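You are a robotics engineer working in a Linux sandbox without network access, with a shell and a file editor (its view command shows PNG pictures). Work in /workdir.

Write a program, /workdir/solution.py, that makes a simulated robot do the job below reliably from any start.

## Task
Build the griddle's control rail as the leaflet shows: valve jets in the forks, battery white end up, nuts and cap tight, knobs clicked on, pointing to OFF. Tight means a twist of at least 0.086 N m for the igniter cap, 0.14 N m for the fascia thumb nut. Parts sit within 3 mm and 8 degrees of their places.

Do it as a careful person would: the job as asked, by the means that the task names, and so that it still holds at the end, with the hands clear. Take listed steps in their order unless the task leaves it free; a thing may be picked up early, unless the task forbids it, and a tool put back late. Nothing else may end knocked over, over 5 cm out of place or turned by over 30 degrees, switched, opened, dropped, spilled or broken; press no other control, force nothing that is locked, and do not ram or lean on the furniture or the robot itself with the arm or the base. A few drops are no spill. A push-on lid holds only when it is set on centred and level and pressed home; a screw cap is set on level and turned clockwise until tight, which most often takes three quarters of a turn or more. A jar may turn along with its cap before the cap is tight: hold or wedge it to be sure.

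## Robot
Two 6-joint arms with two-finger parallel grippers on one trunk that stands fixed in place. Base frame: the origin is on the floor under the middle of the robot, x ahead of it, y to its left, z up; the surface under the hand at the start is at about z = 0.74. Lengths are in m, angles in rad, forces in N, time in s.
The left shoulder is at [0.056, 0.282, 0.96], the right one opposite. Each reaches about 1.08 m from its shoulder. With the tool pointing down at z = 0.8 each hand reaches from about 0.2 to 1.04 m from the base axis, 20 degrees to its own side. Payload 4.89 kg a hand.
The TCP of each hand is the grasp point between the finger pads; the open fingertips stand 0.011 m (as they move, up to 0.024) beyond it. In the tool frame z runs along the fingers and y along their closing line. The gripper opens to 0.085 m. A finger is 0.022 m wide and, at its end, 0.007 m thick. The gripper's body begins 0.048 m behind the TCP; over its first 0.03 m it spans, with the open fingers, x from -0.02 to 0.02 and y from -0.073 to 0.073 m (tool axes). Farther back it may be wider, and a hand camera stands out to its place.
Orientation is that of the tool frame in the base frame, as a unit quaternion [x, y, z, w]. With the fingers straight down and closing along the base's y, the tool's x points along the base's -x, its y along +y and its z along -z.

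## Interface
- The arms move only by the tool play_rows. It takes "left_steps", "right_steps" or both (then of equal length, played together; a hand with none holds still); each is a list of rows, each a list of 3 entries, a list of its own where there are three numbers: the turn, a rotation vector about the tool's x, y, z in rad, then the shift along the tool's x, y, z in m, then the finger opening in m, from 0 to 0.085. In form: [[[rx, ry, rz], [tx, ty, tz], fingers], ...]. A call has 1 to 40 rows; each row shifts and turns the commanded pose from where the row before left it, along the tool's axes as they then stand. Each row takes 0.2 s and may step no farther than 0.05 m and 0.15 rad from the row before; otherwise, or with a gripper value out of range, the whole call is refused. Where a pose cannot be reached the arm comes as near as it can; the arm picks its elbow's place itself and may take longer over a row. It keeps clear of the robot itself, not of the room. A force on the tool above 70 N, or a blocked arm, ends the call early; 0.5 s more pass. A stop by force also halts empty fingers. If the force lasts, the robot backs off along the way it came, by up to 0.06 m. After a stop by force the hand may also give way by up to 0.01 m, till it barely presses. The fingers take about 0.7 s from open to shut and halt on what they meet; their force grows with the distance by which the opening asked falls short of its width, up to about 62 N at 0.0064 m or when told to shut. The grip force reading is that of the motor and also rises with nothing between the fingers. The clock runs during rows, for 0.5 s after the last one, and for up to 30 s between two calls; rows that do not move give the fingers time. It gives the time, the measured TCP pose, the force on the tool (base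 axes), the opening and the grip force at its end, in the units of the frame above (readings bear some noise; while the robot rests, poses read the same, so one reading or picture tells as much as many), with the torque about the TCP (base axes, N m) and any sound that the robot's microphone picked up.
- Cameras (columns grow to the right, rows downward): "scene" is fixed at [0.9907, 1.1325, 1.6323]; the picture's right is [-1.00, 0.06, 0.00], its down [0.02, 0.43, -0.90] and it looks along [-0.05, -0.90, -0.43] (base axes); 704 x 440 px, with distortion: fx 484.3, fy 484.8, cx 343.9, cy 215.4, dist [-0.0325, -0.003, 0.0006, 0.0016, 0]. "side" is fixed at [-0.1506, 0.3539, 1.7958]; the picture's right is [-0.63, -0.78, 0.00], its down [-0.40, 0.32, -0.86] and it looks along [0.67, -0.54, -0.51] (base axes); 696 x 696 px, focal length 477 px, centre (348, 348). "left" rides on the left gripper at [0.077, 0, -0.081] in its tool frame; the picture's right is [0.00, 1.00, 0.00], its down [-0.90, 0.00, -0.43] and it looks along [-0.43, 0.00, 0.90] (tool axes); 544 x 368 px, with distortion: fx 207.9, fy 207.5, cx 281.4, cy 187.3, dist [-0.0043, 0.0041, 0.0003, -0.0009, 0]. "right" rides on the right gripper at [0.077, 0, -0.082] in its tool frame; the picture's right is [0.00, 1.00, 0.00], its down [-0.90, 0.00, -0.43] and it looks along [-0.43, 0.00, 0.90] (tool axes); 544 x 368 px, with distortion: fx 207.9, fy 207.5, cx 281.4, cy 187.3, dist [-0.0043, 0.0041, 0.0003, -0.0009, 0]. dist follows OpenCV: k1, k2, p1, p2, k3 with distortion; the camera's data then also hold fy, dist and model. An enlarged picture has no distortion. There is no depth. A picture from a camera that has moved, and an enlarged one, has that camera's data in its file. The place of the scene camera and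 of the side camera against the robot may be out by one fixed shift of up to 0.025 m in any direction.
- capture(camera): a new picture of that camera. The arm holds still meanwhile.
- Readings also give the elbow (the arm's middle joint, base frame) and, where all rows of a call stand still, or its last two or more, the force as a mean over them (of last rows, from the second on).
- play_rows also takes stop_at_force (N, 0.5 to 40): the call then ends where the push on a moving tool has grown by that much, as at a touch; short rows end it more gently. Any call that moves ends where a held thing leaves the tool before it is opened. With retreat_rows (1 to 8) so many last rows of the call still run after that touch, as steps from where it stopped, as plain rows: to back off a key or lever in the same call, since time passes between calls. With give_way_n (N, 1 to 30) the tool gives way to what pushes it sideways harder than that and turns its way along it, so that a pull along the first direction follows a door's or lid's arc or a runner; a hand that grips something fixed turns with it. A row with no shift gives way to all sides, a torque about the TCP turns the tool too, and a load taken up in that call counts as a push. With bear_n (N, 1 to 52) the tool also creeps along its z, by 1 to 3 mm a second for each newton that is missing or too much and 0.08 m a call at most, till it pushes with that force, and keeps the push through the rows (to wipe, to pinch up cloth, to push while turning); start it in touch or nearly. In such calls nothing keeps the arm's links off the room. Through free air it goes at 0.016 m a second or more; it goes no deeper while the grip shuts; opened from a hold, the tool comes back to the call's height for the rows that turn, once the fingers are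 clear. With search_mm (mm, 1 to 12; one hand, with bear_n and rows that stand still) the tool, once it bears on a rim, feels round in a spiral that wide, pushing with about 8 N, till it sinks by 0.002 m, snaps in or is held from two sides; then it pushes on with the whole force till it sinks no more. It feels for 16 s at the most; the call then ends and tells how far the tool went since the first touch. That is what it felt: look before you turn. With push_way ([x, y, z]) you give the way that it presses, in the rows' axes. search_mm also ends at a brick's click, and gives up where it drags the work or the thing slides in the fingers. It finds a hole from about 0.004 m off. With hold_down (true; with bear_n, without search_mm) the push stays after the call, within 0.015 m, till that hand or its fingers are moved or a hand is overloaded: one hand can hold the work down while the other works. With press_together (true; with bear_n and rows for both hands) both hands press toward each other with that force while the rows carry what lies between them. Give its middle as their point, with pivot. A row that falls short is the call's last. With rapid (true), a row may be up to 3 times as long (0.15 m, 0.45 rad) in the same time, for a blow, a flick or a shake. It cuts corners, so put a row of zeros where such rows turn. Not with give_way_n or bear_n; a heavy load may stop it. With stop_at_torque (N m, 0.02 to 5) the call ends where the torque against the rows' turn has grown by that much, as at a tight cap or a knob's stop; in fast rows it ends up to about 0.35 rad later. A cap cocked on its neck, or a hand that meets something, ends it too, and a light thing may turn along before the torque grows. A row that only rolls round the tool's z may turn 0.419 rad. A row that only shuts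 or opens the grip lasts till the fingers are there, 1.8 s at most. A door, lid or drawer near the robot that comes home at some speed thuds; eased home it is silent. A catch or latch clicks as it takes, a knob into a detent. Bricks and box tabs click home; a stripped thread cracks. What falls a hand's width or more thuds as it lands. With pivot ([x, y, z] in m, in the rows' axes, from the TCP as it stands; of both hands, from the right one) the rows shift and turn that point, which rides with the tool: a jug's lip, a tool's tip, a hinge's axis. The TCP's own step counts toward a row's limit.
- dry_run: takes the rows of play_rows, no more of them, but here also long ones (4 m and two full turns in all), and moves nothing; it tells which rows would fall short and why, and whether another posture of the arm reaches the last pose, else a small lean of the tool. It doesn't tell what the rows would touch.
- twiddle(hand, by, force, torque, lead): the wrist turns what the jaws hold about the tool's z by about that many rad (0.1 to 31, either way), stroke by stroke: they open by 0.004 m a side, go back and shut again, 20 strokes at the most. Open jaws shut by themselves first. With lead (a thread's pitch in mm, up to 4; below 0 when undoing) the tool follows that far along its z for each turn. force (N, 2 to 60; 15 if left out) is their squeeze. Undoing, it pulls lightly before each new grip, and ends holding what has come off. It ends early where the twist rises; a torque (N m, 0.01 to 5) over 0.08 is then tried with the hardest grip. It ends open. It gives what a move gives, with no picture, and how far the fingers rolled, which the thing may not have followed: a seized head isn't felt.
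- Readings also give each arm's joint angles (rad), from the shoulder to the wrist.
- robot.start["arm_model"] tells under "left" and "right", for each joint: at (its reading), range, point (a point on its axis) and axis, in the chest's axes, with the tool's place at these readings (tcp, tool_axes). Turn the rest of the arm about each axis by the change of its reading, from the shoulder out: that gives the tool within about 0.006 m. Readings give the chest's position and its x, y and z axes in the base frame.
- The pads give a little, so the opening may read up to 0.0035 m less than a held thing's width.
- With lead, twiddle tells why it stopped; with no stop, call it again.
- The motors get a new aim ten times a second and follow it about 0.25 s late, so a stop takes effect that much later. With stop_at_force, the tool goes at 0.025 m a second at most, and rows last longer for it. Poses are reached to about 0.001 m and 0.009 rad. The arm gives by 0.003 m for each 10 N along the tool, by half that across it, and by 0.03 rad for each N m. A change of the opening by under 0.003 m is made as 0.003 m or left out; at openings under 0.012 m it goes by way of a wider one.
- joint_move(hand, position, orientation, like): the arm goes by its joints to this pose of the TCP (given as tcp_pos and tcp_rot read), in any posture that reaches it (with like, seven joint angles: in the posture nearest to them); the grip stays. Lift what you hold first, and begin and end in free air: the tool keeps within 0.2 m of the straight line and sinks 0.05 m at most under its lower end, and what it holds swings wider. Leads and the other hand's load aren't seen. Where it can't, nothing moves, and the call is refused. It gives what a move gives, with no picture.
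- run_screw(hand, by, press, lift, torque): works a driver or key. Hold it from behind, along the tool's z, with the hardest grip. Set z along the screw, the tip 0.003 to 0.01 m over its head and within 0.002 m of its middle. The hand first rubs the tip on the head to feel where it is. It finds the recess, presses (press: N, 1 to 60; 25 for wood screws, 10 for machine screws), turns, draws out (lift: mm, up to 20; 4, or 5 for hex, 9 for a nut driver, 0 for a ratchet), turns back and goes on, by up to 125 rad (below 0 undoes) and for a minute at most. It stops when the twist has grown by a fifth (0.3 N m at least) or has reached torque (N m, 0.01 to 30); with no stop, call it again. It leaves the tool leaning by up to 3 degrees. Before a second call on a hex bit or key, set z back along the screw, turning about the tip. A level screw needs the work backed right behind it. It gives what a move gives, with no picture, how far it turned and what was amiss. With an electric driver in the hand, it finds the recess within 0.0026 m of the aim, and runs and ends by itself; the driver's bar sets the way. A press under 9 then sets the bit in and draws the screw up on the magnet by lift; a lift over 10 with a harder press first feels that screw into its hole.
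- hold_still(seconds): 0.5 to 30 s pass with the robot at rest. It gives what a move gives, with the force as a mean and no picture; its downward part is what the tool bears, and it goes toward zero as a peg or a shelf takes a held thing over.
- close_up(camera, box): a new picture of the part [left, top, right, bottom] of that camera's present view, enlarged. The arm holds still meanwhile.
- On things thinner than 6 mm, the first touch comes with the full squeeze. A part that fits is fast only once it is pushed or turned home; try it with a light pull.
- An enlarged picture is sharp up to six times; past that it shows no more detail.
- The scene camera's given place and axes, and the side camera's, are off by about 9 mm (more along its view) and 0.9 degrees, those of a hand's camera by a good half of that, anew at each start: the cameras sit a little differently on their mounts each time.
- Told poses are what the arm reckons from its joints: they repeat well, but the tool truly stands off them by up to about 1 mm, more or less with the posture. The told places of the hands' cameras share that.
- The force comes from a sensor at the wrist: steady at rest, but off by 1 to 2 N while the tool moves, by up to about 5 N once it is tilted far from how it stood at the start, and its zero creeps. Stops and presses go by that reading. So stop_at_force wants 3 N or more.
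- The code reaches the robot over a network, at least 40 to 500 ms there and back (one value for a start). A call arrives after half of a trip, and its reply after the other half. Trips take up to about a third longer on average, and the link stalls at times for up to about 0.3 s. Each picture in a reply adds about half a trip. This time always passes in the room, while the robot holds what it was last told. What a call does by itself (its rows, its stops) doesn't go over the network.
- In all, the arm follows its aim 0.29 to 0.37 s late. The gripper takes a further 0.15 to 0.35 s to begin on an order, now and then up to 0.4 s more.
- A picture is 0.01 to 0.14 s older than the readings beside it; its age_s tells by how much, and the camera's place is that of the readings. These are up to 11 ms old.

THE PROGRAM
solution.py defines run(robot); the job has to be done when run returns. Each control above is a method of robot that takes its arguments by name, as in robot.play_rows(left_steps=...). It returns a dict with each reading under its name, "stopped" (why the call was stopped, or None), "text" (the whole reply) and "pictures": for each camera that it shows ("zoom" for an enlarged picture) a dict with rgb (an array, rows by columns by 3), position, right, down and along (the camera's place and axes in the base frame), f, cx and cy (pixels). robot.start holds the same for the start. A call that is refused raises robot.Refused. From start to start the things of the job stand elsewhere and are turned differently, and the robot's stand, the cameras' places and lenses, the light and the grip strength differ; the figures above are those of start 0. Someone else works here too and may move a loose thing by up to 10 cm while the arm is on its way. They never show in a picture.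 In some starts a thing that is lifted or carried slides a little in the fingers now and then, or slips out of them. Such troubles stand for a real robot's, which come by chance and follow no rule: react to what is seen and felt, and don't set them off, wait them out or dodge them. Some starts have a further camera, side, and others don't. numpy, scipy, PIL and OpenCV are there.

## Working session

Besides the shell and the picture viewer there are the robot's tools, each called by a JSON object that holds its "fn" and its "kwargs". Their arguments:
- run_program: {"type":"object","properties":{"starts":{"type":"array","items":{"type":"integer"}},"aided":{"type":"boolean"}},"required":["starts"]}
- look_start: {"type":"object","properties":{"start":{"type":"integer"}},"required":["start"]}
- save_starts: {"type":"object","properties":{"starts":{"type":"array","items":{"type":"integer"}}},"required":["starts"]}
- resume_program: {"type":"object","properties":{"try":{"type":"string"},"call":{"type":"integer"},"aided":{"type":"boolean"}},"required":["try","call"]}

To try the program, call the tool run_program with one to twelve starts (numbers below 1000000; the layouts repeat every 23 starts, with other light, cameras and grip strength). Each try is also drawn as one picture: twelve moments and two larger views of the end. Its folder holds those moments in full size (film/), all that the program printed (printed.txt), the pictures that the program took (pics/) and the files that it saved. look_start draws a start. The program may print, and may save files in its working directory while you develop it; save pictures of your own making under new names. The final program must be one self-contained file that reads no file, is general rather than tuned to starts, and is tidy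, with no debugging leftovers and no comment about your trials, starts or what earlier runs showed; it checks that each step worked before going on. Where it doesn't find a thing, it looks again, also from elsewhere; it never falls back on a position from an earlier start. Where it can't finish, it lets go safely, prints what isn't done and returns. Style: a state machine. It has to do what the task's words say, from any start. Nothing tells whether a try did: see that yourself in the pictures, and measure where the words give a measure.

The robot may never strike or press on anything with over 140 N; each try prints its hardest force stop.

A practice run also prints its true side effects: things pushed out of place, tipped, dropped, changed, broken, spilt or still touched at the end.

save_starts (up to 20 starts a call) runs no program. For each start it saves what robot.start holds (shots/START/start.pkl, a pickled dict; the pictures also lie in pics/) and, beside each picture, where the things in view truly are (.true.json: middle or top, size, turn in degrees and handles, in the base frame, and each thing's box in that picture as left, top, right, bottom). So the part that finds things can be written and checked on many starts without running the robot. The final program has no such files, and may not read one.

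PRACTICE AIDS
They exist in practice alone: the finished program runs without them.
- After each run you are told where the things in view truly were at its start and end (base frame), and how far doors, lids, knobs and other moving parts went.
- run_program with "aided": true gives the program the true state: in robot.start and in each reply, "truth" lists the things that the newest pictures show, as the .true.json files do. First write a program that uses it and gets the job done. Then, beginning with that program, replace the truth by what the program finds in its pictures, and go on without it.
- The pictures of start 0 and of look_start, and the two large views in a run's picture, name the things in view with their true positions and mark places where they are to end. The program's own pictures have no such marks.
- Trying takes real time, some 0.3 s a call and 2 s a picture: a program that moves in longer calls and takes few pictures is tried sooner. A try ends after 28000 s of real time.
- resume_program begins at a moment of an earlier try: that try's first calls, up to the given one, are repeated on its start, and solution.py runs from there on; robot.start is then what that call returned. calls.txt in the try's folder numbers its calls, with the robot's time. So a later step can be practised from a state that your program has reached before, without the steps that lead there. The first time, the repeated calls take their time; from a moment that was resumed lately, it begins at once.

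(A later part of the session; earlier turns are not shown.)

{"fn": "run_program", "kwargs": {"starts": [211,213,216,225,226,227,228,220,210,221,223,222]}}

```text
start 211: the program ran to its end; ended at 1338 s after 482 calls; force stops 0; side effects: none; picture: runs/052_start211/film.png
truly, at the start (base frame, m): gas valve middle [0.823, 0.279, 0.783], turned -121.0 degrees; gas valve middle [0.912, 0.191, 0.783], turned 61.0 degrees; gas valve middle [0.67, 0.132, 0.783], turned 60.0 degrees; gas valve middle [0.763, 0.304, 0.783], turned -21.0 degrees; igniter barrel middle [0.735, 0.208, 0.778], turned 127.0 degrees; igniter battery middle [0.61, -0.146, 0.765], turned 130.0 degrees; control fascia middle [0.961, -0.076, 0.752], turned 92.0 degrees; burner knob middle [0.731, -0.557, 0.753], turned -93.0 degrees; burner knob middle [0.626, -0.457, 0.753], turned -29.0 degrees; burner knob middle [0.879, -0.45, 0.765], turned 141.0 degrees; burner knob middle [0.924, -0.38, 0.765], turned 175.0 degrees; igniter cap middle [0.617, -0.276, 0.754], turned 151.0 degrees; fascia thumb nut middle [0.624, -0.233, 0.747], turned 177.0 degrees; fascia thumb nut middle [0.69, -0.3, 0.759], turned -90.0 degrees; gas rail middle [0.795, -0.102, 0.798], turned -90.0 degrees; griddle board middle [0.81, -0.115, 0.753], turned -90.0 degrees
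truly, at the end (base frame, m): gas valve middle [0.808, -0.034, 0.823], turned -90.0 degrees; gas valve middle [0.808, 0.031, 0.823], turned -88.0 degrees; gas valve middle [0.81, -0.259, 0.823], turned -89.0 degrees; gas valve middle [0.81, -0.194, 0.823], turned -89.0 degrees; igniter barrel middle [0.794, -0.114, 0.818], turned -2.0 degrees; igniter battery middle [0.795, -0.114, 0.829], turned 128.0 degrees; control fascia middle [0.794, -0.114, 0.824], turned -90.0 degrees; burner knob middle [0.793, 0.031, 0.846], turned -89.0 degrees; burner knob middle [0.794, -0.034, 0.846], turned -89.0 degrees; burner knob middle [0.795, -0.259, 0.846], turned -90.0 degrees; burner knob middle [0.795, -0.194, 0.846], turned -89.0 degrees; igniter cap middle [0.794, -0.114, 0.848], turned 125.0 degrees; fascia thumb nut middle [0.793, 0.081, 0.837], turned 163.0 degrees; fascia thumb nut middle [0.795, -0.309, 0.837], turned -113.0 degrees
pick: the barrel is not where it was
The control rail is built.

start 213: the program ran to its end; ended at 1232 s after 466 calls; force stops 0; side effects: none; picture: runs/052_start213/film.png
truly, at the start (base frame, m): gas valve middle [0.868, 0.283, 0.783], turned -90.0 degrees; gas valve middle [0.645, 0.246, 0.783], turned 50.0 degrees; gas valve middle [0.739, 0.199, 0.783], turned 155.0 degrees; gas valve middle [0.942, 0.195, 0.783], turned 124.0 degrees; igniter barrel middle [0.686, 0.096, 0.778], turned -124.0 degrees; igniter battery middle [0.705, -0.135, 0.777], turned -97.0 degrees; control fascia middle [0.96, -0.139, 0.752], turned 90.0 degrees; burner knob middle [0.844, -0.529, 0.765], turned 13.0 degrees; burner knob middle [0.723, -0.388, 0.765], turned -2.0 degrees; burner knob middle [0.835,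 -0.391, 0.765], turned 92.0 degrees; burner knob middle [0.937, -0.407, 0.765], turned 131.0 degrees; igniter cap middle [0.624, -0.141, 0.754], turned 146.0 degrees; fascia thumb nut middle [0.653, -0.073, 0.759], turned -34.0 degrees; fascia thumb nut middle [0.69, -0.3, 0.759], turned -90.0 degrees; gas rail middle [0.795, -0.102, 0.798], turned -90.0 degrees; griddle board middle [0.81, -0.115, 0.753], turned -90.0 degrees
truly, at the end (base frame, m): gas valve middle [0.81, 0.03, 0.823], turned -90.0 degrees; gas valve middle [0.809, -0.261, 0.823], turned -90.0 degrees; gas valve middle [0.81, -0.035, 0.823], turned -90.0 degrees; gas valve middle [0.81, -0.195, 0.823], turned -90.0 degrees; igniter barrel middle [0.795, -0.115, 0.818], turned 178.0 degrees; igniter battery middle [0.795, -0.116, 0.829], turned -88.0 degrees; control fascia middle [0.795, -0.116, 0.824], turned -90.0 degrees; burner knob middle [0.796, 0.03, 0.846], turned -90.0 degrees; burner knob middle [0.795, -0.26, 0.846], turned -91.0 degrees; burner knob middle [0.795, -0.195, 0.846], turned -89.0 degrees; burner knob middle [0.795, -0.035, 0.846], turned -91.0 degrees; igniter cap middle [0.795, -0.115, 0.848], turned 111.0 degrees; fascia thumb nut middle [0.794, -0.31, 0.837], turned -71.0 degrees; fascia thumb nut middle [0.795, 0.08, 0.837], turned -81.0 degrees
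pick: the fingers met something on the way to the cap
The control rail is built.

start 216: the program ran to its end; ended at 1506 s after 564 calls; force stops 0; side effects: none; picture: runs/052_start216/film.png
truly, at the start (base frame, m): gas valve middle [0.843, 0.263, 0.783], turned 150.0 degrees; gas valve middle [0.987, 0.218, 0.783], turned -131.0 degrees; gas valve middle [0.718, 0.269, 0.783], turned 102.0 degrees; gas valve middle [0.723, 0.098, 0.783], turned -133.0 degrees; igniter barrel middle [0.743, -0.001, 0.778], turned -13.0 degrees; igniter battery middle [0.671, -0.12, 0.765], turned 103.0 degrees; control fascia middle [0.975, -0.115, 0.757], turned -90.0 degrees; burner knob middle [0.775, -0.548, 0.759], turned 160.0 degrees; burner knob middle [0.678, -0.372, 0.758], turned -134.0 degrees; burner knob middle [0.829, -0.384, 0.765], turned -10.0 degrees; burner knob middle [0.917, -0.518, 0.765], turned 162.0 degrees; igniter cap middle [0.73, -0.119, 0.766], turned 31.0 degrees; fascia thumb nut middle [0.679, -0.289, 0.747], turned 61.0 degrees; fascia thumb nut middle [0.74, -0.3, 0.759], turned -90.0 degrees; gas rail middle [0.845, -0.102, 0.798], turned -90.0 degrees
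truly, at the end (base frame, m): gas valve middle [0.86, 0.03, 0.823], turned -90.0 degrees; gas valve middle [0.86, -0.035, 0.823], turned -90.0 degrees; gas valve middle [0.86, -0.195, 0.823], turned -90.0 degrees; gas valve middle [0.861, -0.26, 0.823], turned -90.0 degrees; igniter barrel middle [0.845, -0.115, 0.818], turned -92.0 degrees; igniter battery middle [0.845, -0.115, 0.829], turned 97.0 degrees; control fascia middle [0.844, -0.115, 0.824], turned -90.0 degrees; burner knob middle [0.846, -0.26, 0.846], turned -89.0 degrees; burner knob middle [0.846, 0.03, 0.846], turned -89.0 degrees; burner knob middle [0.845, -0.035, 0.846], turned -90.0 degrees; burner knob middle [0.846, -0.195, 0.846], turned -92.0 degrees; igniter cap middle [0.845, -0.115, 0.848], turned -3.0 degrees; fascia thumb nut middle [0.845, 0.08, 0.837], turned 18.0 degrees; fascia thumb nut middle [0.845, -0.31, 0.837], turned -115.0 degrees
line_up: the fascia slipped from the fingers
line_up: the knob slipped from the fingers
The control rail is built.

start 225: the program ran to its end; ended at 1492 s after 598 calls; force stops 0; side effects: none; picture: runs/052_start225/film.png
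truly, at the start (base frame, m): gas valve middle [0.824, 0.194, 0.783], turned 15.0 degrees; gas valve middle [0.925, 0.306, 0.783], turned 32.0 degrees; gas valve middle [0.722, 0.21, 0.783], turned -111.0 degrees; gas valve middle [0.965, 0.236, 0.783], turned -97.0 degrees; igniter barrel middle [0.876, 0.203, 0.778], turned 132.0 degrees; igniter battery middle [0.667, -0.044, 0.765], turned 89.0 degrees; control fascia middle [0.975, -0.115, 0.757], turned -90.0 degrees; burner knob middle [0.791, -0.548, 0.759], turned -44.0 degrees; burner knob middle [0.883, -0.529, 0.765], turned -103.0 degrees; burner knob middle [0.869, -0.375, 0.765], turned -22.0 degrees; burner knob middle [0.936, -0.416, 0.765], turned 119.0 degrees; igniter cap middle [0.742, -0.112, 0.766], turned -52.0 degrees; fascia thumb nut middle [0.682, -0.205, 0.747], turned -106.0 degrees; fascia thumb nut middle [0.705, -0.304, 0.759], turned 28.0 degrees
truly, at the end (base frame, m): gas valve middle [0.86, -0.195, 0.823], turned -90.0 degrees; gas valve middle [0.86, 0.031, 0.823], turned -90.0 degrees; gas valve middle [0.86, -0.26, 0.823], turned -90.0 degrees; gas valve middle [0.86, -0.035, 0.823], turned -90.0 degrees; igniter barrel middle [0.845, -0.115, 0.818], turned 88.0 degrees; igniter battery middle [0.845, -0.115, 0.829], turned 99.0 degrees; control fascia middle [0.846, -0.114, 0.824], turned -90.0 degrees; burner knob middle [0.846, 0.03, 0.846], turned -91.0 degrees; burner knob middle [0.846, -0.195, 0.846], turned -89.0 degrees; burner knob middle [0.846, -0.26, 0.846], turned -90.0 degrees; burner knob middle [0.846, -0.035, 0.846], turned -90.0 degrees; igniter cap middle [0.845, -0.115, 0.848], turned -91.0 degrees; fascia thumb nut middle [0.845, 0.08, 0.837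], turned -169.0 degrees; fascia thumb nut middle [0.846, -0.31, 0.837], turned 8.0 degrees
set_down: the valve slipped from the fingers
set_down: the valve slipped from the fingers
set_down: the nut slipped from the fingers
The control rail is built.

start 226: the program ran to its end; ended at 1610 s after 581 calls; force stops 0; side effects: none; picture: runs/052_start226/film.png
truly, at the start (base frame, m): gas valve middle [0.852, 0.228, 0.783], turned -83.0 degrees; gas valve middle [0.774, 0.173, 0.783], turned 35.0 degrees; gas valve middle [0.738, 0.001, 0.783], turned 164.0 degrees; gas valve middle [0.972, 0.226, 0.783], turned -66.0 degrees; igniter barrel middle [0.74, 0.094, 0.778], turned 166.0 degrees; igniter battery middle [0.687, -0.227, 0.765], turned 156.0 degrees; control fascia middle [1.011, -0.244, 0.752], turned -91.0 degrees; burner knob middle [0.886, -0.614, 0.753], turned 16.0 degrees; burner knob middle [0.756, -0.449, 0.765], turned 159.0 degrees; burner knob middle [0.958, -0.548, 0.765], turned 33.0 degrees; burner knob middle [0.82, -0.484, 0.765], turned -122.0 degrees; igniter cap middle [0.739, -0.284, 0.766], turned 91.0 degrees; fascia thumb nut middle [0.671, -0.155, 0.747], turned 162.0 degrees; fascia thumb nut middle [0.74, -0.35, 0.759], turned -90.0 degrees
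truly, at the end (base frame, m): gas valve middle [0.861, -0.245, 0.823], turned -90.0 degrees; gas valve middle [0.861, -0.02, 0.823], turned -90.0 degrees; gas valve middle [0.861, -0.31, 0.823], turned -89.0 degrees; gas valve middle [0.86, -0.085, 0.823], turned -90.0 degrees; igniter barrel middle [0.846, -0.165, 0.818], turned 88.0 degrees; igniter battery middle [0.845, -0.165, 0.829], turned 162.0 degrees; control fascia middle [0.847, -0.166, 0.824], turned -90.0 degrees; burner knob middle [0.846, -0.02, 0.846], turned -90.0 degrees; burner knob middle [0.846, -0.31, 0.846], turned -89.0 degrees; burner knob middle [0.846, -0.245, 0.846], turned -89.0 degrees; burner knob middle [0.846, -0.085, 0.846], turned -90.0 degrees; igniter cap middle [0.846, -0.165, 0.848], turned 65.0 degrees; fascia thumb nut middle [0.846, -0.36, 0.837], turned 138.0 degrees; fascia thumb nut middle [0.845, 0.03, 0.837], turned -166.0 degrees
pick: the valve slipped from the fingers
pick: the valve is not where it was
haul: the fascia slipped from between the hands
The control rail is built.

start 227: the program ran to its end; ended at 1350 s after 503 calls; force stops 0; side effects: none; picture: runs/052_start227/film.png
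truly, at the start (base frame, m): gas valve middle [0.754, 0.387, 0.783], turned 127.0 degrees; gas valve middle [0.753, 0.306, 0.783], turned 2.0 degrees; gas valve middle [0.938, 0.404, 0.783], turned -52.0 degrees; gas valve middle [0.829, 0.276, 0.783], turned -71.0 degrees; igniter barrel middle [0.743, 0.085, 0.778], turned 79.0 degrees; igniter battery middle [0.714, -0.104, 0.777], turned 41.0 degrees; control fascia middle [0.972, 0.011, 0.757], turned 94.0 degrees; burner knob middle [0.698, -0.365, 0.765], turned -34.0 degrees; burner knob middle [0.846, -0.454, 0.753], turned 65.0 degrees; burner knob middle [0.963, -0.324, 0.765], turned -156.0 degrees; burner knob middle [0.968, -0.248, 0.765], turned 49.0 degrees; igniter cap middle [0.659, 0.031, 0.754], turned -73.0 degrees; fascia thumb nut middle [0.657, -0.055, 0.747], turned -102.0 degrees; fascia thumb nut middle [0.74, -0.2, 0.759], turned -90.0 degrees; gas rail middle [0.845, -0.002, 0.798], turned -90.0 degrees; griddle board middle [0.86, -0.015, 0.753], turned -90.0 degrees
truly, at the end (base frame, m): gas valve middle [0.859, 0.064, 0.823], turned -90.0 degrees; gas valve middle [0.859, -0.096, 0.823], turned -90.0 degrees; gas valve middle [0.859, 0.129, 0.823], turned -90.0 degrees; gas valve middle [0.859, -0.161, 0.823], turned -90.0 degrees; igniter barrel middle [0.844, -0.016, 0.818], turned -2.0 degrees; igniter battery middle [0.845, -0.016, 0.829], turned 48.0 degrees; control fascia middle [0.844, -0.016, 0.824], turned -90.0 degrees; burner knob middle [0.844, 0.129, 0.846], turned -91.0 degrees; burner knob middle [0.845, -0.096, 0.846], turned -90.0 degrees; burner knob middle [0.845, -0.161, 0.846], turned -90.0 degrees; burner knob middle [0.845, 0.064, 0.846], turned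 -91.0 degrees; igniter cap middle [0.844, -0.016, 0.848], turned -118.0 degrees; fascia thumb nut middle [0.844, 0.179, 0.837], turned -88.0 degrees; fascia thumb nut middle [0.844, -0.211, 0.837], turned -112.0 degrees
The control rail is built.

start 228: the program ran to its end; ended at 1450 s after 588 calls; force stops 0; side effects: none; picture: runs/052_start228/film.png
truly, at the start (base frame, m): gas valve middle [0.956, 0.23, 0.783], turned -28.0 degrees; gas valve middle [0.874, 0.153, 0.783], turned 69.0 degrees; gas valve middle [0.751, 0.103, 0.783], turned 121.0 degrees; gas valve middle [0.733, 0.294, 0.783], turned 5.0 degrees; igniter barrel middle [0.838, 0.241, 0.778], turned -32.0 degrees; igniter battery middle [0.67, -0.154, 0.747], turned 90.0 degrees; control fascia middle [0.975, -0.115, 0.757], turned -90.0 degrees; burner knob middle [0.717, -0.439, 0.765], turned 87.0 degrees; burner knob middle [0.656, -0.339, 0.753], turned 61.0 degrees; burner knob middle [0.907, -0.42, 0.765], turned -176.0 degrees; burner knob middle [0.839, -0.518, 0.765], turned -98.0 degrees; igniter cap middle [0.704, -0.074, 0.766], turned -76.0 degrees; fascia thumb nut middle [0.755, -0.218, 0.759], turned 20.0 degrees; fascia thumb nut middle [0.74, -0.3, 0.759], turned -90.0 degrees; gas rail middle [0.845, -0.102, 0.798], turned -90.0 degrees
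truly, at the end (base frame, m): gas valve middle [0.86, -0.26, 0.823], turned -91.0 degrees; gas valve middle [0.86, 0.03, 0.823], turned -90.0 degrees; gas valve middle [0.86, -0.035, 0.823], turned -89.0 degrees; gas valve middle [0.86, -0.196, 0.823], turned -91.0 degrees; igniter barrel middle [0.845, -0.115, 0.818], turned -92.0 degrees; igniter battery middle [0.845, -0.115, 0.829], turned -4.0 degrees; control fascia middle [0.845, -0.116, 0.824], turned -90.0 degrees; burner knob middle [0.846, -0.26, 0.846], turned -91.0 degrees; burner knob middle [0.846, -0.195, 0.846], turned -90.0 degrees; burner knob middle [0.845, 0.03, 0.846], turned -91.0 degrees; burner knob middle [0.845, -0.035, 0.846], turned -90.0 degrees; igniter cap middle [0.845, -0.115, 0.848], turned -115.0 degrees; fascia thumb nut middle [0.845, -0.31, 0.837], turned -16.0 degrees; fascia thumb nut middle [0.845, 0.08, 0.837], turned -150.0 degrees
line_up: the valve slipped from the fingers
pick: the valve slipped from the fingers
set_down: the nut slipped from the fingers
The control rail is built.

start 220: the program ran to its end; ended at 1242 s after 471 calls; force stops 0; side effects: none; picture: runs/052_start220/film.png
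truly, at the start (base frame, m): gas valve middle [0.705, 0.201, 0.783], turned -169.0 degrees; gas valve middle [0.938, 0.37, 0.783], turned 85.0 degrees; gas valve middle [0.864, 0.3, 0.783], turned -139.0 degrees; gas valve middle [1.0, 0.318, 0.783], turned -23.0 degrees; igniter barrel middle [0.702, 0.29, 0.778], turned -2.0 degrees; igniter battery middle [0.678, -0.038, 0.765], turned 60.0 degrees; control fascia middle [0.992, 0.031, 0.757], turned 93.0 degrees; burner knob middle [0.8, -0.431, 0.765], turned -51.0 degrees; burner knob middle [0.703, -0.34, 0.765], turned 13.0 degrees; burner knob middle [0.932, -0.356, 0.765], turned -141.0 degrees; burner knob middle [0.961, -0.29, 0.765], turned 112.0 degrees; igniter cap middle [0.676, 0.036, 0.754], turned -132.0 degrees; fascia thumb nut middle [0.746, -0.157, 0.759], turned 81.0 degrees; fascia thumb nut middle [0.74, -0.2, 0.759], turned -90.0 degrees
truly, at the end (base frame, m): gas valve middle [0.859, -0.16, 0.823], turned -90.0 degrees; gas valve middle [0.859, 0.065, 0.823], turned -90.0 degrees; gas valve middle [0.859, 0.13, 0.823], turned -90.0 degrees; gas valve middle [0.859, -0.095, 0.823], turned -90.0 degrees; igniter barrel middle [0.844, -0.015, 0.818], turned -2.0 degrees; igniter battery middle [0.845, -0.016, 0.829], turned 59.0 degrees; control fascia middle [0.844, -0.015, 0.824], turned -90.0 degrees; burner knob middle [0.845, -0.16, 0.846], turned -90.0 degrees; burner knob middle [0.845, 0.065, 0.846], turned -89.0 degrees; burner knob middle [0.845, -0.095, 0.846], turned -90.0 degrees; burner knob middle [0.845, 0.13, 0.846], turned -90.0 degrees; igniter cap middle [0.844, -0.015, 0.848], turned -166.0 degrees; fascia thumb nut middle [0.844, 0.18, 0.837], turned 80.0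 degrees; fascia thumb nut middle [0.844, -0.21, 0.837], turned -121.0 degrees
The control rail is built.

start 210: the program ran to its end; ended at 1413 s after 517 calls; force stops 0; side effects: none; picture: runs/052_start210/film.png
truly, at the start (base frame, m): gas valve middle [0.663, 0.076, 0.783], turned 102.0 degrees; gas valve middle [0.927, 0.276, 0.783], turned 121.0 degrees; gas valve middle [0.658, 0.382, 0.783], turned 136.0 degrees; gas valve middle [0.813, 0.291, 0.767], turned 68.0 degrees; igniter barrel middle [0.655, 0.305, 0.778], turned -13.0 degrees; igniter battery middle [0.617, -0.027, 0.765], turned -152.0 degrees; control fascia middle [0.925, -0.015, 0.757], turned -90.0 degrees; burner knob middle [0.606, -0.292, 0.753], turned -108.0 degrees; burner knob middle [0.774, -0.467, 0.753], turned 156.0 degrees; burner knob middle [0.87, -0.33, 0.765], turned 99.0 degrees; burner knob middle [0.755, -0.291, 0.765], turned 135.0 degrees; igniter cap middle [0.599, -0.113, 0.754], turned 24.0 degrees; fascia thumb nut middle [0.636, 0.018, 0.75], turned -92.0 degrees; fascia thumb nut middle [0.657, -0.195, 0.759], turned 117.0 degrees; gas rail middle [0.795, -0.002, 0.798], turned -90.0 degrees
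truly, at the end (base frame, m): gas valve middle [0.81, 0.131, 0.823], turned -90.0 degrees; gas valve middle [0.811, -0.094, 0.823], turned -90.0 degrees; gas valve middle [0.811, 0.066, 0.823], turned -89.0 degrees; gas valve middle [0.811, -0.159, 0.823], turned -90.0 degrees; igniter barrel middle [0.796, -0.015, 0.818], turned -2.0 degrees; igniter battery middle [0.796, -0.015, 0.829], turned -156.0 degrees; control fascia middle [0.796, -0.014, 0.824], turned -90.0 degrees; burner knob middle [0.796, 0.131, 0.846], turned -90.0 degrees; burner knob middle [0.796, -0.094, 0.846], turned -89.0 degrees; burner knob middle [0.796, 0.065, 0.846], turned -90.0 degrees; burner knob middle [0.797, -0.159, 0.846], turned -90.0 degrees; igniter cap middle [0.796, -0.015, 0.848], turned 166.0 degrees; fascia thumb nut middle [0.796, -0.209, 0.837], turned -47.0 degrees; fascia thumb nut middle [0.795, 0.181, 0.837], turned 134.0 degrees
The control rail is built.

start 221: the program ran to its end; ended at 1633 s after 588 calls; force stops 0; side effects: none; picture: runs/052_start221/film.png
truly, at the start (base frame, m): gas valve middle [0.927, 0.351, 0.783], turned -158.0 degrees; gas valve middle [0.81, 0.441, 0.783], turned 138.0 degrees; gas valve middle [0.862, 0.36, 0.783], turned 115.0 degrees; gas valve middle [0.691, 0.252, 0.783], turned -37.0 degrees; igniter barrel middle [0.655, 0.416, 0.778], turned 35.0 degrees; igniter battery middle [0.612, 0.005, 0.765], turned -6.0 degrees; control fascia middle [0.929, 0.013, 0.757], turned 84.0 degrees; burner knob middle [0.749, -0.42, 0.755], turned -158.0 degrees; burner knob middle [0.665, -0.254, 0.765], turned -20.0 degrees; burner knob middle [0.896, -0.357, 0.765], turned 98.0 degrees; burner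 knob middle [0.941, -0.244, 0.765], turned 46.0 degrees; igniter cap middle [0.626, -0.038, 0.754], turned -90.0 degrees; fascia thumb nut middle [0.637, 0.024, 0.751], turned -90.0 degrees; fascia thumb nut middle [0.69, -0.15, 0.759], turned -90.0 degrees; gas rail middle [0.795, 0.048, 0.798], turned -90.0 degrees
truly, at the end (base frame, m): gas valve middle [0.811, 0.18, 0.823], turned -90.0 degrees; gas valve middle [0.811, -0.045, 0.823], turned -89.0 degrees; gas valve middle [0.811, 0.115, 0.823], turned -89.0 degrees; gas valve middle [0.811, -0.11, 0.823], turned -90.0 degrees; igniter barrel middle [0.796, 0.035, 0.818], turned -2.0 degrees; igniter battery middle [0.796, 0.034, 0.829], turned 104.0 degrees; control fascia middle [0.796, 0.034, 0.824], turned -90.0 degrees; burner knob middle [0.797, 0.115, 0.846], turned -91.0 degrees; burner knob middle [0.796, 0.18, 0.846], turned -91.0 degrees; burner knob middle [0.796, -0.045, 0.846], turned -90.0 degrees; burner knob middle [0.796, -0.11, 0.846], turned -91.0 degrees; igniter cap middle [0.796, 0.035, 0.848], turned 1.0 degrees; fascia thumb nut middle [0.796, -0.16, 0.837], turned -90.0 degrees; fascia thumb nut middle [0.796, 0.23, 0.837], turned -77.0 degrees
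choose: there is no way to take a fascia
pick: the fingers did not close well on the nut
set_down: the nut slipped from the fingers
The control rail is built.

start 223: the program ran to its end; ended at 1463 s after 506 calls; force stops 0; side effects: none; picture: runs/052_start223/film.png
truly, at the start (base frame, m): gas valve middle [0.808, 0.333, 0.783], turned -78.0 degrees; gas valve middle [0.671, 0.258, 0.763], turned 20.0 degrees; gas valve middle [0.706, 0.158, 0.783], turned -56.0 degrees; gas valve middle [0.934, 0.241, 0.783], turned 121.0 degrees; igniter barrel middle [0.669, 0.078, 0.778], turned -94.0 degrees; igniter battery middle [0.627, -0.003, 0.765], turned -26.0 degrees; control fascia middle [0.923, -0.187, 0.757], turned -98.0 degrees; burner knob middle [0.72, -0.312, 0.765], turned 76.0 degrees; burner knob middle [0.654, -0.415, 0.765], turned 63.0 degrees; burner knob middle [0.782, -0.348, 0.765], turned 1.0 degrees; burner knob middle [0.81, -0.42, 0.765], turned -90.0 degrees; igniter cap middle [0.588, -0.126, 0.754], turned 73.0 degrees; fascia thumb nut middle [0.698, -0.104, 0.759], turned -113.0 degrees; fascia thumb nut middle [0.69, -0.25, 0.759], turned -90.0 degrees; gas rail middle [0.795, -0.052, 0.798], turned -90.0 degrees
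truly, at the end (base frame, m): gas valve middle [0.81, 0.015, 0.823], turned -90.0 degrees; gas valve middle [0.811, -0.145, 0.823], turned -90.0 degrees; gas valve middle [0.81, -0.21, 0.823], turned -90.0 degrees; gas valve middle [0.81, 0.08, 0.823], turned -90.0 degrees; igniter barrel middle [0.795, -0.065, 0.818], turned -92.0 degrees; igniter battery middle [0.795, -0.065, 0.829], turned -35.0 degrees; control fascia middle [0.796, -0.065, 0.824], turned -90.0 degrees; burner knob middle [0.796, -0.145, 0.846], turned -92.0 degrees; burner knob middle [0.796, 0.08, 0.846], turned -91.0 degrees; burner knob middle [0.796, -0.21, 0.846], turned -90.0 degrees; burner knob middle [0.795, 0.015, 0.846], turned -90.0 degrees; igniter cap middle [0.795, -0.065, 0.848], turned 135.0 degrees; fascia thumb nut middle [0.795, 0.13, 0.837], turned -132.0 degrees; fascia thumb nut middle [0.796, -0.26, 0.837], turned -110.0 degrees
pick: the fingers did not close well on the nut
The control rail is built.

start 222: the program ran to its end; ended at 1635 s after 737 calls; force stops 0; side effects: igniter cell on the floor; picture: runs/052_start222/film.png
truly, at the start (base frame, m): gas valve middle [0.743, 0.321, 0.783], turned 14.0 degrees; gas valve middle [0.933, 0.341, 0.783], turned -48.0 degrees; gas valve middle [0.922, 0.237, 0.783], turned 159.0 degrees; gas valve middle [0.997, 0.264, 0.783], turned -149.0 degrees; igniter barrel middle [0.715, 0.253, 0.778], turned 174.0 degrees; igniter battery middle [0.668, -0.029, 0.747], turned -92.0 degrees; control fascia middle [0.975, -0.065, 0.757], turned -90.0 degrees; burner knob middle [0.816, -0.517, 0.753], turned -20.0 degrees; burner knob middle [0.758, -0.354, 0.765], turned 104.0 degrees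; burner knob middle [0.907, -0.351, 0.765], turned -150.0 degrees; burner knob middle [0.95, -0.438, 0.765], turned -156.0 degrees; igniter cap middle [0.76, -0.017, 0.766], turned -105.0 degrees; fascia thumb nut middle [0.666, -0.164, 0.747], turned -20.0 degrees; fascia thumb nut middle [0.744, -0.262, 0.759], turned 12.0 degrees; gas rail middle [0.845, -0.052, 0.798], turned -90.0 degrees; griddle board middle [0.86, -0.065, 0.753], turned -90.0 degrees
truly, at the end (base frame, m): gas valve middle [0.86, -0.145, 0.823], turned -90.0 degrees; gas valve middle [0.86, 0.015, 0.823], turned -90.0 degrees; gas valve middle [0.861, 0.08, 0.823], turned -90.0 degrees; gas valve middle [0.86, -0.21, 0.823], turned -90.0 degrees; igniter barrel middle [0.846, -0.065, 0.818], turned -180.0 degrees; igniter battery middle [0.943, -0.581, 0.007], turned -38.0 degrees; control fascia middle [0.846, -0.064, 0.824], turned -90.0 degrees; burner knob middle [0.816, -0.517, 0.753], turned -20.0 degrees; burner knob middle [0.759, -0.354, 0.765], turned 104.0 degrees; burner knob middle [0.907, -0.351, 0.765], turned -150.0 degrees; burner knob middle [0.95, -0.438, 0.765], turned -156.0 degrees; igniter cap middle [0.76, -0.017, 0.766], turned -105.0 degrees; fascia thumb nut middle [0.846, 0.13, 0.837], turned -14.0 degrees; fascia thumb nut middle [0.845, -0.26, 0.837], turned -13.0 degrees
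pick: the battery slipped from the fingers
set_down: the battery slipped from the fingers
choose: no loose battery is known
choose: no loose battery is known
choose: no loose battery is known
choose: no loose battery is known
choose: no loose battery is known
choose: no loose battery is known
choose: no loose battery is known
Not done: battery, cap, knob
```

```bash
cd /workdir; sed -n '/SAVED state8/,$p' runs/052_start222/log.txt | grep -v 'still there\|truth' | cut -c1-250 | head -130
```

```text
[347] SAVED state8.pk
[347] STATE choose
[347] MOVE battery [668.  -29.3 747. ] yaw 177.9 tilt 90.0 s 0.88 ('right', False, 0.004) [ 0.7586 -0.0782  0.7526]
[347] STATE pick
[348]    . 24 r  [608.9 -27.9 813.9] F [-2.3 -0.8 -0.5] M [ 0.14 -0.32  0.13] w 0.0244 
[349]    * close_up right t=None
[349] refound battery [667.8 -29.3 746.9] yaw 178.7 tilt 90.3 s 0.91 [-0.1388  0.0182 -0.0671]
[350]    . 2 r  [611.9 -28.3 810. ] F [-2.8 -0.4 -0.7] M [ 0.07 -0.35  0.1 ] w 0.0244 
[351]    > 13 r {'stop_at_force': 5} [654.7 -29.4 768.4] F [-2.8 -0.2 -0.4] M [ 0.07 -0.34  0.07] w 0.0244 
[352]    . 2 r  [654.7 -29.6 768.1] F [-2.9 -0.3 -0.7] M [ 0.09 -0.37  0.09] w 0.0244 
[353]    . 1 r  [654.1 -28.7 768. ] F [-2.5 -0.3 -0.6] M [ 0.07 -0.37  0.07] w 0.0136 
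[353] shut 0.0138 0.0136
[353] overhung False
[354]    > 7 r {'stop_at_force': 11} [654.9 -29.5 798. ] F [-2.5 -0.2 -0.9] M [ 0.08 -0.37  0.05] w 0.0 stopped in row 7 (right hand): the held thing left the tool
[354] SETBACK the battery slipped from the fingers
[354] STATE recover
[355]    > hold_still r {'seconds': 0.5} [654.9 -29.6 798. ] F [-2.7 -0.2 -1.1] M [ 0.08 -0.41  0.05] w 0.0 
[356]    . 1 r  [654.9 -29.6 798. ] F [-2.4 -0.4 -0.7] M [ 0.1  -0.34  0.08] w 0.0 
[357]    . 7 r  [654.7 -29.8 847.8] F [-2.3 -0.2 -1.4] M [ 0.08 -0.37  0.08] w 0.0 
[357] STATE look_round
[358]    . 27 r  [ 480.5 -599.6 1049.8] F [1.  0.5 0.1] M [-0.06  0.12 -0.01] w 0.0 
[359]    . 12 l  [ 830.4  474.1 1048.3] F [ 0.5 -0.3  0.3] M [ 0.04  0.07 -0.01] w 0.0853 
[360]    * close_up left t=None
[361]    . 7 l  [ 831.2  213.4 1048.7] F [ 0.7 -0.1 -0.3] M [ 0.01  0.1  -0.01] w 0.0853 
[362]    * close_up left t=None
[363]    . 13 l  [ 478.6  598.8 1051.1] F [ 0.7 -0.4  0.1] M [ 0.06  0.1  -0.01] w 0.0853 
[364]    . 16 r  [ 778.3   34.5 1047.9] F [0.5 0.1 0.1] M [-0.02  0.04  0.02] w 0.0848 
[365]    * close_up right t=None
[366]    . 6 r  [ 830.5 -183.8 1048.6] F [1.1 0.2 0.2] M [-0.03  0.12  0.01] w 0.0848 
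[367]    * close_up right t=None
[368]    . 7 r  [ 829.8 -434.  1048.3] F [0.4 0.7 0.3] M [-0.12  0.06 -0.01] w 0.0848 
[369]    * close_up right t=None
[369] track 0.73 [-0.   -0.   -0.01 -0.64 -0.41  0.15]
[370]    . 12 r  [678.1 -29.  868.5] F [0.9 0.1 0. ] M [-0.02  0.08  0.  ] w 0.0848 
[371]    * close_up right t=None
[372]    . 10 r  [662.9 -71.3 867.9] F [ 0.9  0.6 -0.1] M [-0.08  0.12 -0.01] w 0.0848 
[373]    * close_up right t=None
[373] inspect [ 0.674  -0.03    0.7526] ['battery'] battery [666.5 -30.5 747.4] yaw 176.9 tilt 90.0 s 0.88
[373] HAVE knob [ 759.  -354.8  765.3] yaw -165.0 tilt 0.0 s 0.81
[373] HAVE knob [ 951.  -438.3  765.2] yaw -66.2 tilt 0.0 s 0.79
[373] HAVE knob [ 908.  -351.1  765. ] yaw -60.1 tilt 0.0 s 0.80
[373] HAVE knob [ 816.8 -517.2  753.7] yaw 69.5 tilt 0.0 s 0.80
[373] HAVE cap [760.8 -17.7 765.9] yaw -17.0 tilt 0.0 s 0.87
[373] HAVE battery [666.5 -30.5 747.4] yaw 176.9 tilt 90.0 s 0.88
[373] STATE choose
[373] MOVE battery [666.5 -30.5 747.4] yaw 176.9 tilt 90.0 s 0.88 ('right', False, 0.004) [ 0.7461 -0.0782  0.7526]
[373] STATE pick
[374]    . 15 r  [607.5 -26.7 814.4] F [-2.3 -0.7 -0.4] M [ 0.13 -0.3   0.11] w 0.0252 
[375]    * close_up right t=None
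[375] refound battery [666.5 -30.4 747.3] yaw 178.6 tilt 90.3 s 0.90 [ 0.0579  0.1882 -0.0914]
[376]    . 2 r  [611.4 -27.4 809.8] F [-2.5 -0.3 -0.3] M [ 0.1  -0.3   0.09] w 0.0252 
[377]    > 12 r {'stop_at_force': 5} [653.7 -30.1 768. ] F [-2.7 -0.3 -0.4] M [ 0.07 -0.3   0.09] w 0.0252 
[378]    . 2 r  [653.6 -29.9 768.3] F [-2.7 -0.2 -0.7] M [ 0.07 -0.33  0.08] w 0.0252 
[379]    . 1 r  [653.6 -29.9 768.3] F [-2.9 -0.3 -0.3] M [ 0.08 -0.33  0.1 ] w 0.0136 
[379] shut 0.0138 0.0136
[379] overhung False
[380]    > 7 r {'stop_at_force': 11} [653.6 -29.9 797.1] F [-2.3 -0.2 -1.1] M [ 0.06 -0.35  0.05] w 0.0136 
[380] STATE set_down
[381]    > 21 r  [687.8 -57.3 808.3] F [-3.3 -0.2 -0.9] M [ 0.06 -0.45 -0.02] w 0.0 stopped in row 10 (right hand): the held thing left the tool
[381] SETBACK the battery slipped from the fingers
[381] STATE recover
[382]    > hold_still r {'seconds': 0.5} [687.7 -57.2 808.1] F [-2.9 -0.5 -1. ] M [ 0.09 -0.41  0.02] w 0.0 heard: thud, thud
[383]    . 1 r  [687.7 -57.2 808.1] F [-3.1 -0.4 -1.1] M [ 0.08 -0.43  0.  ] w 0.0 heard: thud, thud
[384]    . 7 r  [687.9 -57.2 858.6] F [-2.9 -0.8 -1.4] M [ 0.11 -0.44  0.04] w 0.0 
[384] STATE look_round
[385]    . 19 r  [ 478.5 -600.9 1048.7] F [0.4 0.7 0.4] M [-0.1   0.05  0.01] w 0.0 
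[386]    . 12 l  [ 750.7  274.3 1048.5] F [-0.1  0.2  0.2] M [-0.03 -0.01 -0.01] w 0.0853 
[387]    * close_up left t=None
[388]    . 7 l  [ 750.4   13.  1048.2] F [0.3 0.3 0.4] M [-0.04  0.06 -0.02] w 0.0853 
[389]    * close_up left t=None
[390]    . 15 l  [ 479.7  600.3 1049. ] F [ 0.3 -0.4  0. ] M [0.06 0.04 0.  ] w 0.0853 
[391]    . 13 r  [ 750.1 -133.8 1047.5] F [0.8 0.2 0. ] M [-0.05  0.1   0.03] w 0.0853 
[392]    * close_up right t=None
[393]    . 7 r  [ 749.8 -384.5 1048.4] F [0.4 0.6 0.3] M [-0.1   0.03  0.  ] w 0.0853 
[394]    * close_up right t=None
[395]    . 7 r  [ 749.3 -633.9 1048.4] F [0.5 0.5 0.1] M [-0.06  0.06  0.  ] w 0.0853 
[396]    * close_up right t=None
[396] track 0.73 [ 0.   -0.    0.1   0.32  0.06  0.44]
[397]    . 12 r  [ 851.3 -256.7  956.5] F [0.3 0.2 0.1] M [-0.04  0.03  0.02] w 0.0853 
[398]    * close_up right t=None
[399]    . 10 r  [ 835.3 -297.8  932.6] F [0.7 0.5 0.1] M [-0.07  0.06  0.01] w 0.0853 
[400]    * close_up right t=None
[400] inspect [ 0.8465 -0.257   0.8414] ['battery'] none
[401]    . 10 r  [ 850.  -208.6  957.1] F [ 0.7 -0.2 -0.1] M [0.03 0.09 0.01] w 0.0853 
[402]    * close_up right t=None
[403]    . 10 r  [ 835.  -249.9  932.7] F [0.7 0.1 0.4] M [-0.03  0.09  0.  ] w 0.0853 
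[404]    * close_up right t=None
[404] inspect [ 0.8466 -0.209   0.8414] ['battery'] none
[405]    . 10 r  [ 851.  -161.1  956.8] F [ 0.6 -0.3  0.2] M [0.02 0.04 0.02] w 0.0853 
[406]    * close_up right t=None
[407]    . 10 r  [ 835.6 -202.2  933.1] F [0.8 0.3 0.5] M [-0.08  0.09  0.02] w 0.0853 
[408]    * close_up right t=None
[408] inspect [ 0.8467 -0.161   0.8414] ['battery'] none
[409]    . 10 r  [ 850.8 -112.8  957.4] F [ 0.5 -0.2 -0.1] M [0.   0.04 0.  ] w 0.0853 
[410]    * close_up right t=None
[411]    . 10 r  [ 835.6 -154.4  933.3] F [0.8 0.3 0.3] M [-0.06  0.09 -0.02] w 0.0853 
[412]    * close_up right t=None
[412] inspect [ 0.8469 -0.113   0.8414] ['battery'] none
[413]    . 10 r  [851.2 -65.3 956.6] F [0.4 0.1 0.1] M [-0.04  0.01  0.  ] w 0.0853 
[414]    * close_up right t=None
[415]    . 10 r  [ 835.7 -106.3  932.6] F [0.9 0.2 0.3] M [-0.03  0.13  0.02] w 0.0853 
[416]    * close_up right t=None
[416] inspect [ 0.847  -0.065   0.8414] ['battery'] none
[417]    . 3 r  [835.  -57.6 932.8] F [ 0.9 -0.2  0.2] M [ 0.02  0.1  -0.03] w 0.0853 
[418]    * close_up right t=None
[419]    . 15 r  [812.2   7.1 932.7] F [ 0.5 -0.3  0.3] M [0.04 0.05 0.02] w 0.0853 
[420]    * close_up right t=None
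[420] inspect [ 0.8471 -0.017   0.8414] ['battery'] none
[421]    . 17 r  [ 478.8 -599.8 1049.2] F [0.5 0.4 0.3] M [-0.05  0.07  0.01] w 0.0853 
[422]    . 16 l  [851.4  31.3 957.1] F [ 0.1 -0.1  0.1] M [ 0.02  0.04 -0.02] w 0.0853 
[423]    * close_up left t=None
[424]    . 10 l  [836.9  70.9 932.7] F [ 0.6 -0.4  0.4] M [0.06 0.09 0.  ] w 0.0853 
[425]    * close_up left t=None
[425] inspect [0.8472 0.031  0.8414] ['battery'] none
[426]    . 10 l  [851.8  78.7 957.1] F [0.2 0.3 0.1] M [-0.05  0.03 -0.02] w 0.0853 
[427]    * close_up left t=None
[428]    . 10 l  [836.5 119.1 932.9] F [ 0.4 -0.5  0.3] M [0.09 0.06 0.  ] w 0.0853 
[429]    * close_up left t=None
[429] inspect [0.8473 0.079  0.8414] ['battery'] none
[430]    . 10 l  [851.9 127.2 956.9] F [-0.2 -0.5  0.4] M [ 0.07 -0.02 -0.01] w 0.0853 
[431]    * close_up left t=None
[432]    . 10 l  [836.3 167.2 932.8] F [ 0.6 -0.2 -0.1] M [ 0.03  0.09 -0.01] w 0.0853 
[433]    * close_up left t=None
[433] inspect [0.8474 0.127  0.8414] ['battery'] none
[433] HAVE knob [ 759.  -354.8  765.3] yaw -165.0 tilt 0.0 s 0.81
[433] HAVE knob [ 951.  -438.3  765.2] yaw -66.2 tilt 0.0 s 0.79
[433] HAVE knob [ 908.  -351.1  765. ] yaw -60.1 tilt 0.0 s 0.80
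[433] HAVE knob [ 816.8 -517.2  753.7] yaw 69.5 tilt 0.0 s 0.80
[433] HAVE cap [760.8 -17.7 765.9] yaw -17.0 tilt 0.0 s 0.87
[433] STATE choose
```

```bash
cd /workdir; for s in 226 221; do echo == $s; sed -n '/SAVED state5/,/SAVED state6/p' runs/052_start$s/log.txt | grep -v 'still there\|truth\|   \. \|   \* \|HAVE [nbck]' | cut -c1-220 | head -34; done; for f in runs/052_*/log.txt; do echo $f $(awk '/STATE haul/{h=1} h&&/ span /{printf "%s ", $3} h&&/refound fascia/{ sub(/.* s /,"s "); printf "%s | ", $0} /STATE line_up/{h=0}' $f); done
```

```text
== 226
[292] SAVED state5.pk
[292] STATE choose
[292] MOVE fascia [1011.6 -243.   751.9] yaw -0.5 tilt 11.9 s 0.87 False [ 0.9422 -0.144   0.7526]
[292] STATE haul
[297] refound fascia [1010.5 -244.1  752.1] yaw -0.3 tilt 12.1 s 0.74 [-1.1209 -1.1509  0.213 ]
[299]    > 8 l {'stop_at_force': 6} [994.9  -9.6 781.1] F [-1.  -0.2  1. ] M [ 0.12 -0.02  0.13] w 0.0 
[302]    > 8 r {'stop_at_force': 6} [ 999.5 -478.8  782.3] F [-0.4  1.   0. ] M [-0.13 -0.05  0.  ] w 0.0 
[305]    > 6 l {'bear_n': 18, 'press_together': True} [995.  -35.6 781.7] F [-1.2  1.6  4. ] M [ 0.13 -0.01  0.1 ] w 0.0 
[305] span -36.5709
[305] SETBACK the fascia slipped from between the hands
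[305] STATE recover
[306]    > hold_still r {'seconds': 0.5} [ 999.1 -454.3  780.4] F [-0.4 -3.3  0. ] M [-0.13 -0.1  -0.01] w 0.0 
[309] STATE look_round
[321] track 0.76 [ 0.    0.   -0.04 -0.32 -0.53  0.83]
[321] fascia matches [0.38]
[321] HAVE fascia [1011.7 -225.3  751.9] yaw -0.6 tilt 11.9 s 0.86
[321] STATE choose
[321] MOVE fascia [1011.7 -225.3  751.9] yaw -0.6 tilt 11.9 s 0.86 False [ 0.9422 -0.144   0.7526]
[321] STATE haul
[326] refound fascia [1010.9 -226.2  752.1] yaw -0.2 tilt 12.1 s 0.75 [-0.7801 -0.9071  0.2434]
[328]    > 8 l {'stop_at_force': 6} [993.7   7.5 780.1] F [-0.9  0.   0.4] M [ 0.09 -0.03  0.11] w 0.0 
[331]    > 8 r {'stop_at_force': 6} [ 999.7 -460.3  781.6] F [ 0.   0.7 -0.2] M [-0.07  0.02  0.02] w 0.0 
[334]    > 6 l {'bear_n': 18, 'press_together': True} [995.8  -1.3 778.5] F [-1.6 18.6  1.3] M [ 0.4  -0.04  0.24] w 0.0 
[334] span -4.174
[335]    > 28 l {'bear_n': 18, 'press_together': True} [927.4  82.1 790.7] F [-0.6 17.3  2.4] M [ 0.44 -0.06  0.26] w 0.0 
[335] span -3.8505
[336] drawn off [(array([0.9256, 0.0861, 0.7898]), array([-1. ,  0. ,  0.6])), (array([ 0.9337, -0.3729,  0.7917]), array([-0.3,  0.9,  0.1]))]
[337] drawn off [(array([0.926 , 0.0928, 0.7896]), array([-0.9, -0.3,  0.3])), (array([ 0.9344, -0.3792,  0.7916]), array([-0.1,  1.5, -0.4]))]
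[338] STATE choose
[338] MOVE fascia [ 942.2 -144.   758. ] yaw -0.0 tilt 0.0 s 0.86 ('right', True, 0.004) [ 0.8457 -0.1647  0.8186]
[338] STATE pick
[344] track 0.75 [-0.    0.    0.03  0.13  0.55 -0.85]
[346] refound fascia [ 943.3 -142.5  757. ] yaw -0.4 tilt 0.0 s 0.90 [ 1.0294  1.5764 -0.9765]
[348]    > 12 r {'stop_at_force': 5} [ 943.1 -146.5  774. ] F [ 0.3  1.3 -0.2] M [-0.16  0.05  0.05] w 0.0693 
== 221
[195] SAVED state5.pk
[195] STATE choose
[195] SETBACK there is no way to take a fascia
[195] STATE recover
[196]    > hold_still r {'seconds': 0.5} [ 481.3 -600.8 1049.6] F [0.2 0.2 0. ] M [-0.03  0.03  0.  ] w 0.0308 
[197] STATE look_round
[208] track 0.73 [ 0.   -0.    0.04  0.24  1.3   1.05]
[208] fascia matches [0.44]
[212] inspect [ 0.9396 -0.248   0.7644] ['knob'] knob [ 941.9 -242.3  765.7] yaw 136.8 tilt 0.0 s 0.77
[212] HAVE fascia [930.2  14.4 758.4] yaw 173.9 tilt 1.7 s 0.85
[212] STATE choose
[212] MOVE fascia [930.2  14.4 758.4] yaw 173.9 tilt 1.7 s 0.85 False [0.903  0.0147 0.7524]
[212] STATE haul
[217] refound fascia [929.9  14.4 758.5] yaw 173.8 tilt 1.0 s 0.88 [-0.2926  0.0183  0.0912]
[219]    > 8 l {'stop_at_force': 6} [954.9 246.2 780.4] F [-0.7  0.7  1.1] M [-0.08 -0.09  0.  ] w 0.0 
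[222]    > 8 r {'stop_at_force': 6} [ 904.9 -218.   781.1] F [0.7 0.1 0.1] M [-0.04  0.11  0.  ] w 0.0 
[225]    > 6 l {'bear_n': 18, 'press_together': True} [954.8 239.4 778.7] F [ 0.5 18.5  0.3] M [ 0.26 -0.07  0.  ] w 0.0 
[225] span -1.5354
[226]    > 10 l {'bear_n': 18, 'press_together': True} [902.4 240.8 779.2] F [-1.7 17.9 -1.7] M [ 0.36 -0.21  0.02] w 0.0 
[226] span -1.654
[227] drawn off [(array([0.9017, 0.2457, 0.7792]), array([-1.1,  0.1,  0. ])), (array([ 0.9042, -0.2172,  0.7793]), array([ 0.2,  0.7, -0.1]))]
[228] drawn off [(array([0.9018, 0.2513, 0.7792]), array([-0.8,  0.7, -0.5])), (array([ 0.9042, -0.2228,  0.7793]), array([0.5, 0.7, 0.3]))]
[229] STATE choose
[229] MOVE fascia [903.   14.7 757.8] yaw -180.0 tilt 0.0 s 0.85 ('left', True, 0.004) [0.7961 0.0361 0.8184]
[229] STATE pick
[236] track 0.64 [ 0.   -0.    0.09 -0.32 -0.7   0.39]
[239] refound fascia [902.9  14.7 757.9] yaw -179.9 tilt 0.0 s 0.91 [-0.0822  0.0251  0.0841]
[241]    > 13 l {'stop_at_force': 5} [902.9  18.9 775.9] F [-1.3  1.   0.4] M [-0.11 -0.15  0.01] w 0.0692 
[243] shut 0.058 0.058
[243] overhung False
[244]    > 7 l {'stop_at_force': 11} [902.8  18.7 806. ] F [-1.9  0.4 -2.7] M [-0.02 -0.25  0.04] w 0.058 
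[244] STATE line_up
[246] hold 0.79 0.79 0.79 [-0.06  0.08  0.09 -1.45 -0.15  0.71] [-1.39 -0.15  0.64]
[246] off centre left 0.3624
runs/052_start210/log.txt s 0.84 [-0.7772 -0.135 0.0506] | -0.253 0.0471 s 0.90 [0.1801 0.6775 0.1292] |
runs/052_start211/log.txt s 0.80 [-0.8454 -0.0732 0.4189] | -1.1749 -1.2335 s 0.82 [-0.5341 0.9165 -0.027 ] |
runs/052_start213/log.txt s 0.91 [-0.8372 0.1682 -0.3313] | -0.2846 -0.8837 s 0.93 [ 1.1878 -1.3038 -0.6453] |
runs/052_start216/log.txt s 0.78 [-0.433 0.296 0.1552] | -0.5026 -0.2989 s 0.89 [ 0.6008 0.9657 -0.5244] |
runs/052_start220/log.txt s 0.90 [-0.145 0.1521 -0.2537] | -0.3316 -0.4191 s 0.75 [-0.6004 -0.4672 0.3729] |
runs/052_start221/log.txt s 0.88 [-0.2926 0.0183 0.0912] | -1.5354 -1.654 s 0.91 [-0.0822 0.0251 0.0841] |
runs/052_start222/log.txt s 0.84 [-0.8405 0.5402 0.1009] | 0.1052 0.2218 0.1135 s 0.91 [-0.9611 -1.542 0.5618] |
runs/052_start223/log.txt s 0.87 [-0.0803 0.0322 0.3154] | -0.6622 -0.6821 s 0.85 [ 0.0604 0.0318 -0.2693] |
runs/052_start225/log.txt s 0.86 [-0.1452 -0.1599 0.0408] | -1.1031 -1.1011 s 0.91 [ 0.2891 0.2837 -0.1187] |
runs/052_start226/log.txt s 0.74 [-1.1209 -1.1509 0.213 ] | -36.5709 s 0.75 [-0.7801 -0.9071 0.2434] | -4.174 -3.8505 s 0.90 [ 1.0294 1.5764 -0.9765] |
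runs/052_start227/log.txt s 0.88 [-0.3501 0.261 0.152 ] | -0.3533 -0.4094 -0.5242 s 0.83 [-0.9413 -1.4397 0.6945] |
runs/052_start228/log.txt s 0.79 [-0.6224 0.0904 0.1306] | -0.5024 -0.6004 s 0.90 [ 0.3438 -1.566 -0.3733] |
```

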